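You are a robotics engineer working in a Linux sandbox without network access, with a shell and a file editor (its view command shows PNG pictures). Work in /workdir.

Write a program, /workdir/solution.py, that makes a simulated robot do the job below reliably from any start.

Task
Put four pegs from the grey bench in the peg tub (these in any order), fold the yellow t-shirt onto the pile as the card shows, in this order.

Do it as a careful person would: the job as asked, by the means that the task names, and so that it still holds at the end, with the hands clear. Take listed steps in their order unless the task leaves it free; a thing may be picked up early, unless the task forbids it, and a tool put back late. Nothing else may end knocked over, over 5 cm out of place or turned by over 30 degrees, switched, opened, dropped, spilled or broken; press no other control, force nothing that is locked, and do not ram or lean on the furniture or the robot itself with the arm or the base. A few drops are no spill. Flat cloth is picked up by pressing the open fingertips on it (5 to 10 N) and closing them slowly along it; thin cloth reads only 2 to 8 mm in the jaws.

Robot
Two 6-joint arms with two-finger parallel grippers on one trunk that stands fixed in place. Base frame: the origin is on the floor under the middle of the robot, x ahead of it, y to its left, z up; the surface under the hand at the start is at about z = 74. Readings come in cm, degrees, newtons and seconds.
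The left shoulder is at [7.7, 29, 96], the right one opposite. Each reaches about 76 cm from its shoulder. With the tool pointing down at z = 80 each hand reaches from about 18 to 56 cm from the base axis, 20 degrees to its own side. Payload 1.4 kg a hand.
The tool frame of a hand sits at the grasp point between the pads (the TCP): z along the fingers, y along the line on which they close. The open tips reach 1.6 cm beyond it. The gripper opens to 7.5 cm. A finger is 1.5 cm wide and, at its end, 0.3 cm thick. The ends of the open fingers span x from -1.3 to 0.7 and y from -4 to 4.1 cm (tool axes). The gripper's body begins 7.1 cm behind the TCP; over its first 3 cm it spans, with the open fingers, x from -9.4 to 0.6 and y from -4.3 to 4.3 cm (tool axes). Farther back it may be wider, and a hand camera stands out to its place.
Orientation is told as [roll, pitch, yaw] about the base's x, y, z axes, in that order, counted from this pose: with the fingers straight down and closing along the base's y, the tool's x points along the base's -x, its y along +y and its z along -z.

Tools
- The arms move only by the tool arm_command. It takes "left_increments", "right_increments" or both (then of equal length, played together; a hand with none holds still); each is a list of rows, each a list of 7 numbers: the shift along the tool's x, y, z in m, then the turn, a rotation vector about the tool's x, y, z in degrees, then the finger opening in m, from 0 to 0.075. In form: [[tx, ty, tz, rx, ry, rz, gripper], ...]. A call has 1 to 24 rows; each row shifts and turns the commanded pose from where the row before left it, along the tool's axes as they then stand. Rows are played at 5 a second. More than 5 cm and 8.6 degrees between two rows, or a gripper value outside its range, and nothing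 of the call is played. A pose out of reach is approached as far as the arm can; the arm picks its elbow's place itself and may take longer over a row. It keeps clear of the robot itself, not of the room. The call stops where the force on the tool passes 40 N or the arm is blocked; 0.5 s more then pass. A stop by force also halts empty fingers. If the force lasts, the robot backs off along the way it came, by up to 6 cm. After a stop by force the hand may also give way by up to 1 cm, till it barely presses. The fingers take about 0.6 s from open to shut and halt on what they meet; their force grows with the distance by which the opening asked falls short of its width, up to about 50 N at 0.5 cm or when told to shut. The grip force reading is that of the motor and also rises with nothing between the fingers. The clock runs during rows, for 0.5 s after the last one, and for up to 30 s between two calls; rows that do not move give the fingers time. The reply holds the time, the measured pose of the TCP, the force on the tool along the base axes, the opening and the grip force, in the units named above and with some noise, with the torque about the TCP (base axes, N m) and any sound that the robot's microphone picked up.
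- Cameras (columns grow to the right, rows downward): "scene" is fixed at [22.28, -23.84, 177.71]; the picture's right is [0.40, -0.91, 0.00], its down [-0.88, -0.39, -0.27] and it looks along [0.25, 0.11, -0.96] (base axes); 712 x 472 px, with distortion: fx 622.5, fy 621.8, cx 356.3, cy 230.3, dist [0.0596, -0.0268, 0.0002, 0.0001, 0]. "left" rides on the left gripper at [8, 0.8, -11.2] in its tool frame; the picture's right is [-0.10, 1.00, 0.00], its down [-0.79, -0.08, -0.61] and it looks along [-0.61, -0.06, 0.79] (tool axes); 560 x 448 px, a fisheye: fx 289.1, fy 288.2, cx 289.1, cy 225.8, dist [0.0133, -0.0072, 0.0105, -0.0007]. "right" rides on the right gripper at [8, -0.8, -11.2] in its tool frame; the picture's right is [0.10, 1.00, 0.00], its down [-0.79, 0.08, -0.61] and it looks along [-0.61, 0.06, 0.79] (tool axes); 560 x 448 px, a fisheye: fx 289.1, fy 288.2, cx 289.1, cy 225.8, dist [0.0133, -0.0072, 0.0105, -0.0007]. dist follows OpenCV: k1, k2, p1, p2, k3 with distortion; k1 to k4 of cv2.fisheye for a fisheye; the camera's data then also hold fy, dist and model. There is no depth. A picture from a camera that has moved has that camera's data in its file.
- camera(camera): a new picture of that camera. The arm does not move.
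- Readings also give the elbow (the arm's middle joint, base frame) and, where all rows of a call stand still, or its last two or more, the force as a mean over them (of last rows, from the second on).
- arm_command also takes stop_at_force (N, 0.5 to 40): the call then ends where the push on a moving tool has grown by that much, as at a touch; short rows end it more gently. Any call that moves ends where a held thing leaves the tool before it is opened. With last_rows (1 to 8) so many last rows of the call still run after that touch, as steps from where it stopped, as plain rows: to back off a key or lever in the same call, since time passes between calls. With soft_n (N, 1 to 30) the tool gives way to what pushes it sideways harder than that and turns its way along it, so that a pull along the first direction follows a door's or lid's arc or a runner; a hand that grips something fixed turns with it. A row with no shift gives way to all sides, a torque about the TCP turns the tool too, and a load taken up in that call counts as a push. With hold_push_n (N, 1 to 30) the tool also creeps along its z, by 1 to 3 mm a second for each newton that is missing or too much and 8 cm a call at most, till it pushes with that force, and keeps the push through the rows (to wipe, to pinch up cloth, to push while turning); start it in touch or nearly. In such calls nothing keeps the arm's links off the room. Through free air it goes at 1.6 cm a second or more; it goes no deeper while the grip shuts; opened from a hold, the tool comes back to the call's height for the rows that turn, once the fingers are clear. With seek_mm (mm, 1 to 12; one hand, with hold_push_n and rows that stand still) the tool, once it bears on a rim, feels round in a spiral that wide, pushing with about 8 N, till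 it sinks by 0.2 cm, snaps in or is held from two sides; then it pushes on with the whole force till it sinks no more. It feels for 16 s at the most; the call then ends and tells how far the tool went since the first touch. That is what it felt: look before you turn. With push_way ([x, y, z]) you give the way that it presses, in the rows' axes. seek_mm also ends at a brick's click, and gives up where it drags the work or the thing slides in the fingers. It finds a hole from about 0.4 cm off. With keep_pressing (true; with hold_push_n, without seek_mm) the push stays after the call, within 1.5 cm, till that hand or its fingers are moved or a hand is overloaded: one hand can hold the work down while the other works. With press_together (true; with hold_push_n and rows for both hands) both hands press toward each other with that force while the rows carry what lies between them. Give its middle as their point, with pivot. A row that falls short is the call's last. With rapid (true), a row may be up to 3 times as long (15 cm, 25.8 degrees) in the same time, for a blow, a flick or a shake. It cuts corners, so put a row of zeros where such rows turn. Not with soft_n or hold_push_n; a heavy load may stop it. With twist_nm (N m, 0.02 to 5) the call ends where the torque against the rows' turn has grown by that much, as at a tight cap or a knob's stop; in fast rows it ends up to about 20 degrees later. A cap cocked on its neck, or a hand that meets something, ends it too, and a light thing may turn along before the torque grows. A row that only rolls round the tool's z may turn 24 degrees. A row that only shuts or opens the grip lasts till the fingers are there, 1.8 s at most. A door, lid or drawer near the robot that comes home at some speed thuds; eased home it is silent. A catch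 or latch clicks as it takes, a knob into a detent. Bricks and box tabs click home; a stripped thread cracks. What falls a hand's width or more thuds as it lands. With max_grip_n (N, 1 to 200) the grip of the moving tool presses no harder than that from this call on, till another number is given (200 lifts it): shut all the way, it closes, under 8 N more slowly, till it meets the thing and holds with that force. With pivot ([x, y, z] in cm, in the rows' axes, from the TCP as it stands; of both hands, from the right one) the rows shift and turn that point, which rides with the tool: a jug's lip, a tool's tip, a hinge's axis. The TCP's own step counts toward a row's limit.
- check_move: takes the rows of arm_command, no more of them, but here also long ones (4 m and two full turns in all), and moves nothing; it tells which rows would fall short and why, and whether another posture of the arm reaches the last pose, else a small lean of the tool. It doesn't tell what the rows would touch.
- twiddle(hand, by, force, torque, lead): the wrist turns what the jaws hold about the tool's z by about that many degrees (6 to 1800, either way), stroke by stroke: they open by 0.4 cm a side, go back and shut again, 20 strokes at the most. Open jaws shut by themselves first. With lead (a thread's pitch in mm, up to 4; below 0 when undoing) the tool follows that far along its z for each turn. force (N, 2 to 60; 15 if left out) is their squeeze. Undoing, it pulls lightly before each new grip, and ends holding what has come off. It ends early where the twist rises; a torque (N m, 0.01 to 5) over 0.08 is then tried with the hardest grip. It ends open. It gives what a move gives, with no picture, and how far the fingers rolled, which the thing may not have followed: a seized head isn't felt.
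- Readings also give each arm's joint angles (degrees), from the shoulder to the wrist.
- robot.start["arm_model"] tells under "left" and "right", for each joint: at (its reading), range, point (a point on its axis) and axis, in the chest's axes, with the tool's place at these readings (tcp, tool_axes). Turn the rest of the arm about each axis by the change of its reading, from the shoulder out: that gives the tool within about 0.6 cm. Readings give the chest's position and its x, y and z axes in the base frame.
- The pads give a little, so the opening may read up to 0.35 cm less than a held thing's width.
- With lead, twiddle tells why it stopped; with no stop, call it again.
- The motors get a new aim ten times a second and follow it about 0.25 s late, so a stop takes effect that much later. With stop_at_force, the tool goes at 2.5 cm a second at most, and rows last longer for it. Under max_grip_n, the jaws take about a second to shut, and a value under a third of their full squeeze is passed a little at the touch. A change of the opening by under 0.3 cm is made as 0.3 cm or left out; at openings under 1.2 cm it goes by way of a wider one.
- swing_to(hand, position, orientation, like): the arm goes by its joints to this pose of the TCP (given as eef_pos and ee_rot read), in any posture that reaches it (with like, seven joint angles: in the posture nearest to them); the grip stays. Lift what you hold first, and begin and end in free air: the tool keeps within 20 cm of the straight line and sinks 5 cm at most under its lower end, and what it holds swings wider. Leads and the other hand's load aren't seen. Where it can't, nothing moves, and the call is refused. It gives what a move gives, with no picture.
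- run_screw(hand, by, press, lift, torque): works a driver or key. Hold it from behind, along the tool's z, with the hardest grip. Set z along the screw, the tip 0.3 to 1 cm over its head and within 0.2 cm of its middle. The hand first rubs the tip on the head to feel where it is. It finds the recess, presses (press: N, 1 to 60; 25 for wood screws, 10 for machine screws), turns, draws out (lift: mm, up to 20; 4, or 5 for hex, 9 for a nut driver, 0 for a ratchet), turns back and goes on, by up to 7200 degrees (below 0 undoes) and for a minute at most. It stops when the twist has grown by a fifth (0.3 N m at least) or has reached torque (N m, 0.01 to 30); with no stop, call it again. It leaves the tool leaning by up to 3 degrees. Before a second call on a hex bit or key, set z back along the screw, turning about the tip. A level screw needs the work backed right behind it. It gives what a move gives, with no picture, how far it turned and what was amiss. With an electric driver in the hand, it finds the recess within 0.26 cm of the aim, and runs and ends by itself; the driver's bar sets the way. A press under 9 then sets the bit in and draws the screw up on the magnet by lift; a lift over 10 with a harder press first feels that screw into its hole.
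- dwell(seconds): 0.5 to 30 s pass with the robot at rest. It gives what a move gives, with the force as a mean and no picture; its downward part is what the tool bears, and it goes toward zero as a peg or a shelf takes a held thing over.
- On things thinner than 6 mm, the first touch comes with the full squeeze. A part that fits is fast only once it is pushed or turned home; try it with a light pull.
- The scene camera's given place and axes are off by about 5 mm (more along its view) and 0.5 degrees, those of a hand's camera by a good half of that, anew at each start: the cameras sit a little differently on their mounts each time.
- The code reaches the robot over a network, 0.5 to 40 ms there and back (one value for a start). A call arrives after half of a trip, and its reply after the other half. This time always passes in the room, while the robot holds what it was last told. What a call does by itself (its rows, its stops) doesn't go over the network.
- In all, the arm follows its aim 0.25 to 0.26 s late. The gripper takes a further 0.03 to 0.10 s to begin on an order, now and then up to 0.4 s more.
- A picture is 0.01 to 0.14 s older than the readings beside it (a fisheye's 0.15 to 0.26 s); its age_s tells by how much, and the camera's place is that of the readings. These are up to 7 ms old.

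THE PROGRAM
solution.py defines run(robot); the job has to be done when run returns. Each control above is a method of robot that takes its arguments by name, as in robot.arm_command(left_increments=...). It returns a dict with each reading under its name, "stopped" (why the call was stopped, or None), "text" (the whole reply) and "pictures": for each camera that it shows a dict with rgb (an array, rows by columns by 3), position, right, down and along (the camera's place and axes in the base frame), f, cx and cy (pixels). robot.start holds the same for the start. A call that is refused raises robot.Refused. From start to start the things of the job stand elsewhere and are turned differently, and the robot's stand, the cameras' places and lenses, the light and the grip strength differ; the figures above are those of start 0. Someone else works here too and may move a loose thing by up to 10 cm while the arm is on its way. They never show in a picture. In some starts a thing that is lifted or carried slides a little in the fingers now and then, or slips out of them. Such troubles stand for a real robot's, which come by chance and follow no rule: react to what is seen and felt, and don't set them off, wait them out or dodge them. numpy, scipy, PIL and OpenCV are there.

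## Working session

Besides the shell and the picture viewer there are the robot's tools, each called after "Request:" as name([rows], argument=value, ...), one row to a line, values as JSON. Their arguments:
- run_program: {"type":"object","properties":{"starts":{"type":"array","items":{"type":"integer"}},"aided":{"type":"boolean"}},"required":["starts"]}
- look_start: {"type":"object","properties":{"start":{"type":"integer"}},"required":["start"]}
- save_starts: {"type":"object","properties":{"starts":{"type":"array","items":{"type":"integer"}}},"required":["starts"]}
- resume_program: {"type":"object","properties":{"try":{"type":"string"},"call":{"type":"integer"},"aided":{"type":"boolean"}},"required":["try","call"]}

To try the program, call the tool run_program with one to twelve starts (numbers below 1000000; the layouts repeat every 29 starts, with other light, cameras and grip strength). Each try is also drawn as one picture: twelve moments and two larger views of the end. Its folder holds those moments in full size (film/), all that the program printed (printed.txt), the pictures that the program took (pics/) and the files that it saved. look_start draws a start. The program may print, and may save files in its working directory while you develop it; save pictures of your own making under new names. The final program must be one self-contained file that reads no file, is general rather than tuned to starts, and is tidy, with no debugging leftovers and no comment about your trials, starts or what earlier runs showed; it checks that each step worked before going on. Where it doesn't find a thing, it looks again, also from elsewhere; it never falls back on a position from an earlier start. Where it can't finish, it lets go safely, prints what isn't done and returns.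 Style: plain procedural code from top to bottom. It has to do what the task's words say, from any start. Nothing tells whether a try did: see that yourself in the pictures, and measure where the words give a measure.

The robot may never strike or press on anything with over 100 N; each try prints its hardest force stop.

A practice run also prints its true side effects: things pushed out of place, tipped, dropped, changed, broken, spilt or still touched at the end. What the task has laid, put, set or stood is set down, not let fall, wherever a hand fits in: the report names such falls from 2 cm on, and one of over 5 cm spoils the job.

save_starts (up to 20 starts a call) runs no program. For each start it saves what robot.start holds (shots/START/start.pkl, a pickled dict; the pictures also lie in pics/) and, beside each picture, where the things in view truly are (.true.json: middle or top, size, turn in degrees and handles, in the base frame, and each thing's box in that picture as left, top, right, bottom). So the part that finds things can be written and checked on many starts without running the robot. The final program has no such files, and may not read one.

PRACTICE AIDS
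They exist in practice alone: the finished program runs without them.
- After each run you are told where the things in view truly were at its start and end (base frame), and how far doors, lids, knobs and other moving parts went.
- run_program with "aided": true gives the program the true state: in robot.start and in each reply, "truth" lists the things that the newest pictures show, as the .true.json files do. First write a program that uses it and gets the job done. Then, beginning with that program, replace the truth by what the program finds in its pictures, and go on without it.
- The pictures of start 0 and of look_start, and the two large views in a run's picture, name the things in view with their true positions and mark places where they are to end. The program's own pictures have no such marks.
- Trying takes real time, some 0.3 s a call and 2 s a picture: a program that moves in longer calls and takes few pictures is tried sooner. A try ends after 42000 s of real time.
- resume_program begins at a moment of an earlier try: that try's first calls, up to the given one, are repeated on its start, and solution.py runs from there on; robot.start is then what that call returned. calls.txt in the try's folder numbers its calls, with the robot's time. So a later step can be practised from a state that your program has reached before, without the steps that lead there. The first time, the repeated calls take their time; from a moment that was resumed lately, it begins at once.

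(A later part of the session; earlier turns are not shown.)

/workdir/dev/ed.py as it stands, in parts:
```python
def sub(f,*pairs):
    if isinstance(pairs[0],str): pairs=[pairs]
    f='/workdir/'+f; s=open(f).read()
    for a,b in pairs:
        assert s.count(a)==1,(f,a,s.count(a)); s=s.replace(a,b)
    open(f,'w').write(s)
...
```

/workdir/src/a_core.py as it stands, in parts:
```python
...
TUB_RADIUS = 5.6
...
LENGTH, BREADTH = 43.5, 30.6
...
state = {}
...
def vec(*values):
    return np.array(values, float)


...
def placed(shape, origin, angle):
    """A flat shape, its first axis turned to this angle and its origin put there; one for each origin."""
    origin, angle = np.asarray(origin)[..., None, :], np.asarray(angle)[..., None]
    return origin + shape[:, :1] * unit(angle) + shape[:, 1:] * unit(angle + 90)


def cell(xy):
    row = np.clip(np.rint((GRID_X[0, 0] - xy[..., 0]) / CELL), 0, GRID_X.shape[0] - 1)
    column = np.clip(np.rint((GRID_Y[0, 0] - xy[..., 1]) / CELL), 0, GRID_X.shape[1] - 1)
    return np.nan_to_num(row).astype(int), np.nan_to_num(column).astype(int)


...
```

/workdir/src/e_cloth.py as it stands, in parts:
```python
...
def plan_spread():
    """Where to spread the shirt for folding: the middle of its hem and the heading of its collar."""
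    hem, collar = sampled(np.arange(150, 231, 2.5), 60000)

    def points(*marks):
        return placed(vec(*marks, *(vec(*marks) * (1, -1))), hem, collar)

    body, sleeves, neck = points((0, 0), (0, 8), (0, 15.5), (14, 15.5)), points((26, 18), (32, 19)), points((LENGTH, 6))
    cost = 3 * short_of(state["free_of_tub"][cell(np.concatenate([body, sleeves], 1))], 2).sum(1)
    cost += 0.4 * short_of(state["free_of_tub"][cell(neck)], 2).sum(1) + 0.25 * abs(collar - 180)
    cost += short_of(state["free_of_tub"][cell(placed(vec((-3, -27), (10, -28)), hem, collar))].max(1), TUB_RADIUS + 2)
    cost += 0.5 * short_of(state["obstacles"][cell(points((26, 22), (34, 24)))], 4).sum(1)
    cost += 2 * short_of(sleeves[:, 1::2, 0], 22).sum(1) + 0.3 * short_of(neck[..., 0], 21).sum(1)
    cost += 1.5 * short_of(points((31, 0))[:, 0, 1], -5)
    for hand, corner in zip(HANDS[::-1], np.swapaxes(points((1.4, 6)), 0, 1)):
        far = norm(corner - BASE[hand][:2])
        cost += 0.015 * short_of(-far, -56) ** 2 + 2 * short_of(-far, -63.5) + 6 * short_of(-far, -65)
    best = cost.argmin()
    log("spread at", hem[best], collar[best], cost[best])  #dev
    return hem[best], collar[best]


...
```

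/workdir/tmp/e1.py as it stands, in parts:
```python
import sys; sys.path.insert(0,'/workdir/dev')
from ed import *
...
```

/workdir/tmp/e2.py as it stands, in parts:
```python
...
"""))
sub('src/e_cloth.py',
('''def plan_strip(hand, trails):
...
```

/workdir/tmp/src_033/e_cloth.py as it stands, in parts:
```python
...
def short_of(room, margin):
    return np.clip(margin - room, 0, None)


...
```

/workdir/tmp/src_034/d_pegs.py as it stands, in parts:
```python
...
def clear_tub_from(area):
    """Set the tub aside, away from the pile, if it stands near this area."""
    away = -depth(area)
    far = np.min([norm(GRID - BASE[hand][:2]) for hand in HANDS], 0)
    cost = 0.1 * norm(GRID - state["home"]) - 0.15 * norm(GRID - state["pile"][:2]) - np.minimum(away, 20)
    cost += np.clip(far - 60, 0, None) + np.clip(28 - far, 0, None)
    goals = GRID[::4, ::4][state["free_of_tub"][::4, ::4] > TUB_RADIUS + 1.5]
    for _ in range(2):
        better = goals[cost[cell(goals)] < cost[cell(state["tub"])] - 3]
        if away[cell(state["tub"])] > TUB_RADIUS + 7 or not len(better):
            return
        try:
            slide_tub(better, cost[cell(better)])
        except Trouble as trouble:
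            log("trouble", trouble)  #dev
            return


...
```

View /workdir/tmp/s.png

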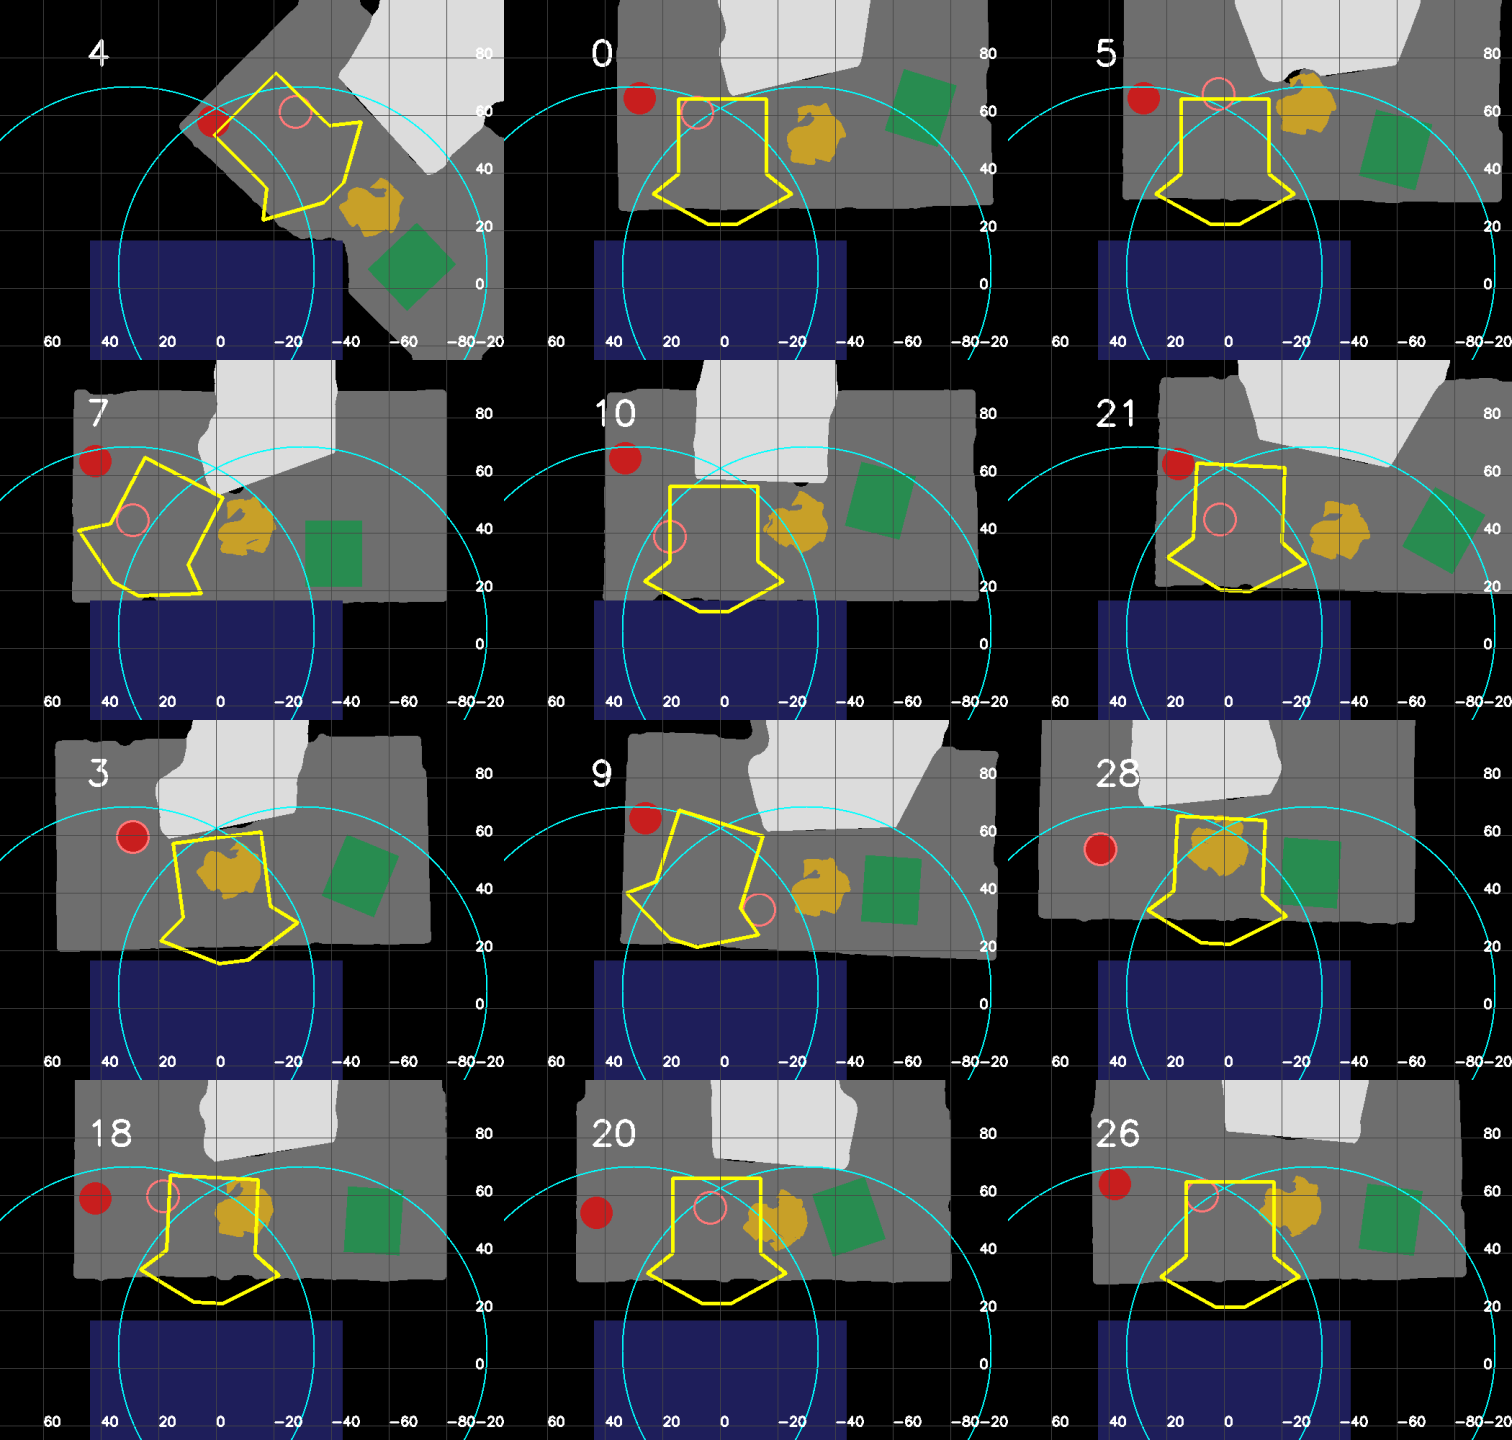

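```bash
cd /workdir; cat > tmp/e3.py <<'E'
import sys; sys.path.insert(0,'/workdir/dev')
from ed import *
sub('src/e_cloth.py',
("""    body, sleeves, neck = points((0, 0), (0, 8), (0, 15.5), (14, 15.5)), points((26, 18), (32, 19)), points((LENGTH, 6))
    cost = 3 * short_of(state["free_of_tub"][cell(np.concatenate([body, sleeves], 1))], 2).sum(1)
""","""    body = points((0, 2), (0, 7), (0, 11), (0, 15.5), (14, 15.5))
    sleeves, neck = points((26, 18), (34, 19)), points((LENGTH, 6))
    cost = 3 * short_of(state["free_of_tub"][cell(np.concatenate([body, sleeves], 1))], 2).sum(1)
"""),
("""    cost += short_of(state["free_of_tub"][cell(placed(vec((-3, -27), (10, -28)), hem, collar))].max(1), TUB_RADIUS + 2)
""","""    for_tub = state["free_of_tub"][cell(placed(vec((-6, -25), (0, -27), (10, -28)), hem, collar))].max(1)
    cost += 2 * short_of(for_tub, TUB_RADIUS + 2)
"""),
("2 * short_of(-far, -63.5) + 6 * short_of(-far, -65)","0.5 * short_of(-far, -63.5) + 6 * short_of(-far, -66.5)"))
sub('src/d_pegs.py',("cost += np.clip(far - 60, 0, None) + np.clip(28 - far, 0, None)","cost += 0.6 * short_of(-far, -60) + 2 * short_of(-far, -67) + short_of(far, 28)"))
E
python3 tmp/e3.py; rm -f tmp/dock*.pkl; sed -i 's/        OUT\[1:\]=\[state\[.pile_home.\]\[:3\].round()\]/        OUT+=["|"]/' dev/r5.py
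(python3 dev/r5.py 0 2 5 7 9 11 13 15 18 20 22 24 26 > tmp/r5a.txt 2>&1 &  python3 dev/r5.py 1 3 6 8 10 12 14 17 19 21 23 25 28 > tmp/r5b.txt 2>&1; wait); cat tmp/r5a.txt tmp/r5b.txt | sed 's/  */ /g'
```

```text
0 [65. -2.] [66. 28.] lay 10.0 home [ 63. -70. -17.] dock[ 44. -31.]5.0 Dr Dr Dr | 5 [ 0 -1 4] Pr273:14 Pr258:14 Pr-26:10 Pr-27:2 FAIL [ -3. 7. -10.] 5 [ 0 0 -5] 4 [ 0 1 -11] 4 [ 1 1 -10] 4 [ 0 0 -8] 7
2 [66. 0.] [66. 30.] lay 8.0 home [ 49. -62. -11.] dock[ 44. -32.]10.0 Dr Dr | 2 [-2 0 11] 2 [-1 0 13] 3 [ 0 -1 10] 2 [-2 1 5] 2 [-2 0 12] 3 [ 0 -1 14] 4
5 [68. -1.] [66. 28.] lay 10.0 home [ 48. -60. -15.] dock[ 46. -29.]5.0 Dr Dr | 2 [-1 1 11] 2 [-1 0 14] 2 [-1 1 22] 2 [-1 0 15] 2 [-2 1 6] 2 [-1 0 18] 4
7 [59. 17.] [65. 42.] lay 4.0 home [ 33. -41. 0.] there is no place where both hands reach the pile [ 33. -41. 0.] 5
9 [66. 2.] [66. 26.] lay -99.0 home [ 41. -59. -4.] dock[ 44. -28.]-5.0 Dr Dr Dr | 3 [-1 0 2] 3 [-1 0 6] 3 [-1 0 2] 3 [-1 0 5] 3 [-2 0 1] 3 [ 0 -1 -7] 8
11 [64. -4.] [55. 47.] lay 11.0 home [ 45. -48. 32.] dock[ 46. -32.]20.0 Dr | 1 [ 0 1 -8] 1 [ 1 1 -13] 1 [ 0 0 -6] 1 [ 1 1 -9] 1 [ 2 2 -11] 1 [ 1 1 -13] 3
13 [66. -0.] [64. 37.] lay 11.0 home [ 50. -49. 27.] dock[ 46. -35.]20.0 Dr | 1 [-1 1 -7] 1 [ 0 0 -1] 1 [-1 0 -7] 1 [-1 -1 -1] 1 [-1 0 -8] 1 [-1 0 -8] 2
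15 [66. -1.] [61. 38.] lay 10.0 home [ 64. -57. 16.] dock[ 50. -32.]30.0 Dr Dr | 3 [0 0 2] 3 [0 0 1] 3 [ 0 0 -1] 3 [ 1 0 -6] 3 [0 0 9] 3 [ 0 0 -3] 5
18 [68. 1.] [59. 42.] lay 9.0 home [ 51. -55. -4.] dock[ 46. -30.]10.0 Dr Dr | 2 [-1 0 11] 2 [-1 -1 13] 2 [-1 0 12] 2 [-1 1 8] 2 [-1 -1 6] 2 [-1 0 10] 4
20 [67. 2.] [54. 43.] lay 9.0 home [ 53. -45. 19.] dock[ 47. -33.]25.0 Dr | 1 [1 0 4] 1 [-1 -1 5] 1 [ 0 0 11] 1 [-1 0 8] 1 [-1 0 5] 1 [-1 0 2] 2
22 [66. 1.] [66. 27.] lay 11.0 home [ 41. -67. 34.] dock[ 45. -32.]15.0 Dr Dr | 3 [ 4 1 -8] 2 [ 2 2 -9] 3 [ 2 -1 -8] 2 [4 1 1] 3 [ 2 -1 -9] 2 [ 0 1 -12] 4
24 [66. 1.] [63. 39.] lay 10.0 home [ 55. -51. -25.] dock[ 46. -25.]-5.0 Dr Dr | Pr262:14 Pr-28:11 Pr-26:2 FAIL [ 6. 6. -1.] Pr262:14 Pr-27:11 Pr-31:2 FAIL [ 5. 6. -6.] 3 [0 0 2] 3 [ 0 -1 -8] 3 [-1 -2 2] 4 [ 1 0 -3] 5
26 [67. 4.] [65. 38.] lay 9.0 home [ 52. -58. -8.] dock[ 45. -32.]10.0 Dr Dr | 2 [-1 -1 10] 2 [-2 0 17] 2 [-2 1 16] 2 [-2 -1 8] 2 [-2 0 7] 3 [ 0 -1 8] 4
1 [67. -1.] [66. 24.] lay 9.0 home [ 48. -72. -22.] dock[ 43. -30.]0.0 Dr Dr Dr | 4 [ 0 0 11] 4 [0 0 8] 4 [0 0 9] 4 [ 0 -1 8] 4 [-1 0 9] 4 [0 0 6] 6
3 [59. -0.] [59. 29.] lay 10.0 home [ 46. -50. -22.] dock[ 44. -27.]-5.0 Dr Dr | 2 [-1 0 12] 2 [-2 0 10] 2 [-1 0 12] 2 [-2 0 12] 2 [-1 0 7] 2 [-1 0 10] 5
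6 [65. 10.] [63. 48.] lay 9.0 home [ 53. -43. -17.] dock[ 46. -21.]-5.0 Dr | 1 [-2 0 12] 2 [0 0 7] 1 [-1 -1 10] 1 [-2 0 11] 1 [-1 1 11] 2 [ 0 -1 11] 4
8 [66. -2.] [45. 42.] lay 10.0 home [ 46. -53. -15.] dock[ 44. -28.]0.0 Dr Dr | 2 [-1 -1 20] 2 [-1 0 14] 2 [-2 0 7] 2 [-1 -1 16] 2 [-2 0 6] 2 [-1 0 10] 4
10 [56. 2.] [66. 33.] lay 10.0 home [ 51. -56. -15.] dock[ 42. -33.]5.0 Dr Dr | 3 [-1 0 9] 3 [ 0 -1 -2] 3 [0 0 5] 2 [-2 0 10] 2 [-1 0 -1] 2 [-2 0 5] 4
12 [66. 0.] [66. 34.] lay 10.0 home [ 57. -57. -3.] dock[ 46. -32.]15.0 Dr Dr | 3 [ 0 0 10] 3 [ 0 1 10] 3 [ 0 -1 12] 3 [ 1 0 10] 3 [ 0 -1 9] 3 [0 0 9] 5
14 [64. 2.] [65. 38.] lay 9.0 home [ 43. -48. 7.] dock[ 44. -30.]0.0 Dr | 1 [ -1 1 -11] 1 [ 0 0 -9] 1 [ 0 1 -14] 1 [ 0 2 -15] 1 [ 0 0 -14] 1 [ 0 0 -7] 3
17 [65. 2.] [66. 33.] lay 10.0 home [ 55. -59. 36.] dock[ 47. -33.]20.0 Dr Dr | 2 [-2 0 -5] 2 [ -2 0 -17] 2 [-2 -1 -2] 2 [-2 -1 -7] 3 [ 0 0 -10] 3 [ 0 1 -9] 4
19 [64. -1.] [66. 31.] lay 10.0 home [ 44. -64. -16.] dock[ 44. -30.]0.0 Dr Dr | 2 [-2 1 16] 2 [0 1 9] 2 [ 0 0 16] 2 [-1 2 9] 2 [-2 1 13] 2 [-1 2 12] 4
21 [64. -9.] [64. 16.] lay 11.0 home [ 41. -76. -29.] dock[ 43. -30.]0.0 Dr Dr Dr | 4 [-1 0 7] 4 [-1 -1 10] 4 [-1 -1 9] 4 [1 0 7] 4 [0 1 9] 4 [ 0 -1 2] 6
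23 [64. 0.] [65. 36.] lay 10.0 home [ 39. -56. 7.] dock[ 45. -25.]-10.0 Dr Dr | 2 [ 0 1 -13] 2 [ -2 0 -11] 2 [ -1 0 -14] 2 [ 0 1 -16] 2 [ 0 1 -11] 2 [ 0 1 -14] 5
25 [64. 4.] [64. 42.] lay 9.0 home [ 47. -50. 22.] dock[ 45. -23.]5.0 Dr Dr | 2 [ -1 2 -17] 2 [ 0 0 -8] 2 [ -2 -1 -12] 2 [ -1 0 -16] 2 [ -1 0 -18] 2 [ -2 0 -12] 7
28 [67. 1.] [55. 43.] lay 10.0 home [ 47. -30. -4.] | 0 [0 0 0] 0 [0 0 0] 0 [0 0 0] 0 [0 0 0] 0 [0 0 0] 0 [0 0 0] 1
```

```bash
cd /workdir && wc -l src/*.py && cat dev/mk.sh && cat dev/hooks.py && ls dev
```

```text
  461 src/a_core.py
  261 src/b_sight.py
  120 src/c_bench.py
  209 src/d_pegs.py
  568 src/e_cloth.py
  173 src/f_fold.py
  242 src/g_pile.py
 2034 total
#!/bin/bash
# mk.sh [extra dev files...] : src/*.py + hooks + extras -> solution.py
cd /workdir; cat src/*.py dev/hooks.py $(for e in "$@"; do echo dev/$e.py; done) > solution.py; python3 -c "import ast;ast.parse(open('solution.py').read())"; date


import time, pickle, zlib, traceback
T0 = time.time()
CALLS = [0]
LIMIT = 5600


def log(*a):
    with open('log.txt', 'a') as f:
        print(f"{CALLS[0]}:{state['reply'].get('time', 0):.0f}/{time.time()-T0:.0f}", *[str(np.round(x, 1).tolist()).replace(', ', ',') if isinstance(x, (np.ndarray, np.floating, float)) else x for x in a], file=f)


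def true(name):
    return [t for t in state.get('truth') or state['reply'].get('truth') or [] if t['name'] == name]


def keep(colours):
    state['kept'] = n = state.get('kept', 0) + 1
    t = (true('yellow t-shirt') or [{}])[0]
    log('seen', n, 'area', int(state['shirt'].sum() * CELL ** 2), t.get('lies_open'), t.get('top_z'))
    with open(f'top{n:02d}.pkl', 'wb') as f:
        f.write(zlib.compress(pickle.dumps((np.clip(np.exp(colours) * 130, 0, 255).astype(np.uint8), state['shirt'], t, CALLS[0]))))


def checkpoint(name):
    log('checkpoint', name)
    with open(f'ck_{name}.pkl', 'wb') as f:
        f.write(zlib.compress(pickle.dumps({k: (v.astype(np.float16) if k == 'card' else v) for k, v in state.items() if k not in ('robot', 'reply', 'views', 'heights', 'free', 'free_of_tub', 'obstacles')})))


class Counted:
    def __init__(s, robot): s.r = robot; s.start = robot.start; s.Refused = robot.Refused
    def __getattr__(s, name):
        def call(**k):
            CALLS[0] += 1
            if time.time() - T0 > LIMIT: raise TimeoutError
            return getattr(s.r, name)(**k)
        return call


def tell(tag):
    log(tag, *[(n[7:11], np.round(t['centre'], 1).tolist(), t.get('yaw'), t.get('top_z'), t.get('corners')) for n in ('folded green t-shirt', 'folded blue t-shirt', 'yellow t-shirt') for t in true(n)])
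an10.py
an10b.py
big.py
c5.py
cal1.py
cal2.py
cal3.py
cal4.py
card.py
cl.py
close.py
dry.py
e1.py
e2.py
e3.py
e4.py
ed.py
fake.py
fin.py
g1.py
g2.py
g3.py
g4.py
g5.py
hm.py
hooks.py
hooks2.py
k1.py
lay.py
lib.py
lib2.py
m34.py
m35.py
maps.py
mk.sh
mos.py
off.py
pick.py
pk.py
pw.py
r1.py
r2.py
r3.py
r4.py
r5.py
r6.py
r7.py
s0.py
s1.py
sheet.py
sheet2.py
t1.py
t10.py
t11.py
t12.py
t13.py
t14.py
t15.py
t16.py
t17.py
t18.py
t19.py
t2.py
t20.py
t21.py
t3.py
t4.py
t5.py
t6.py
t7.py
t8.py
t9.py
tk.py
tops.py
tr.py
u1.py
u10.py
u2.py
u3.py
u4.py
u5.py
u6.py
u7.py
u8.py
u9.py
util.py
v1.py
w1.py
x1.py
x2.py
x3.py
x4.py
x5.py
y1.py
y2.py
y3.py
y4.py
z1.py
```

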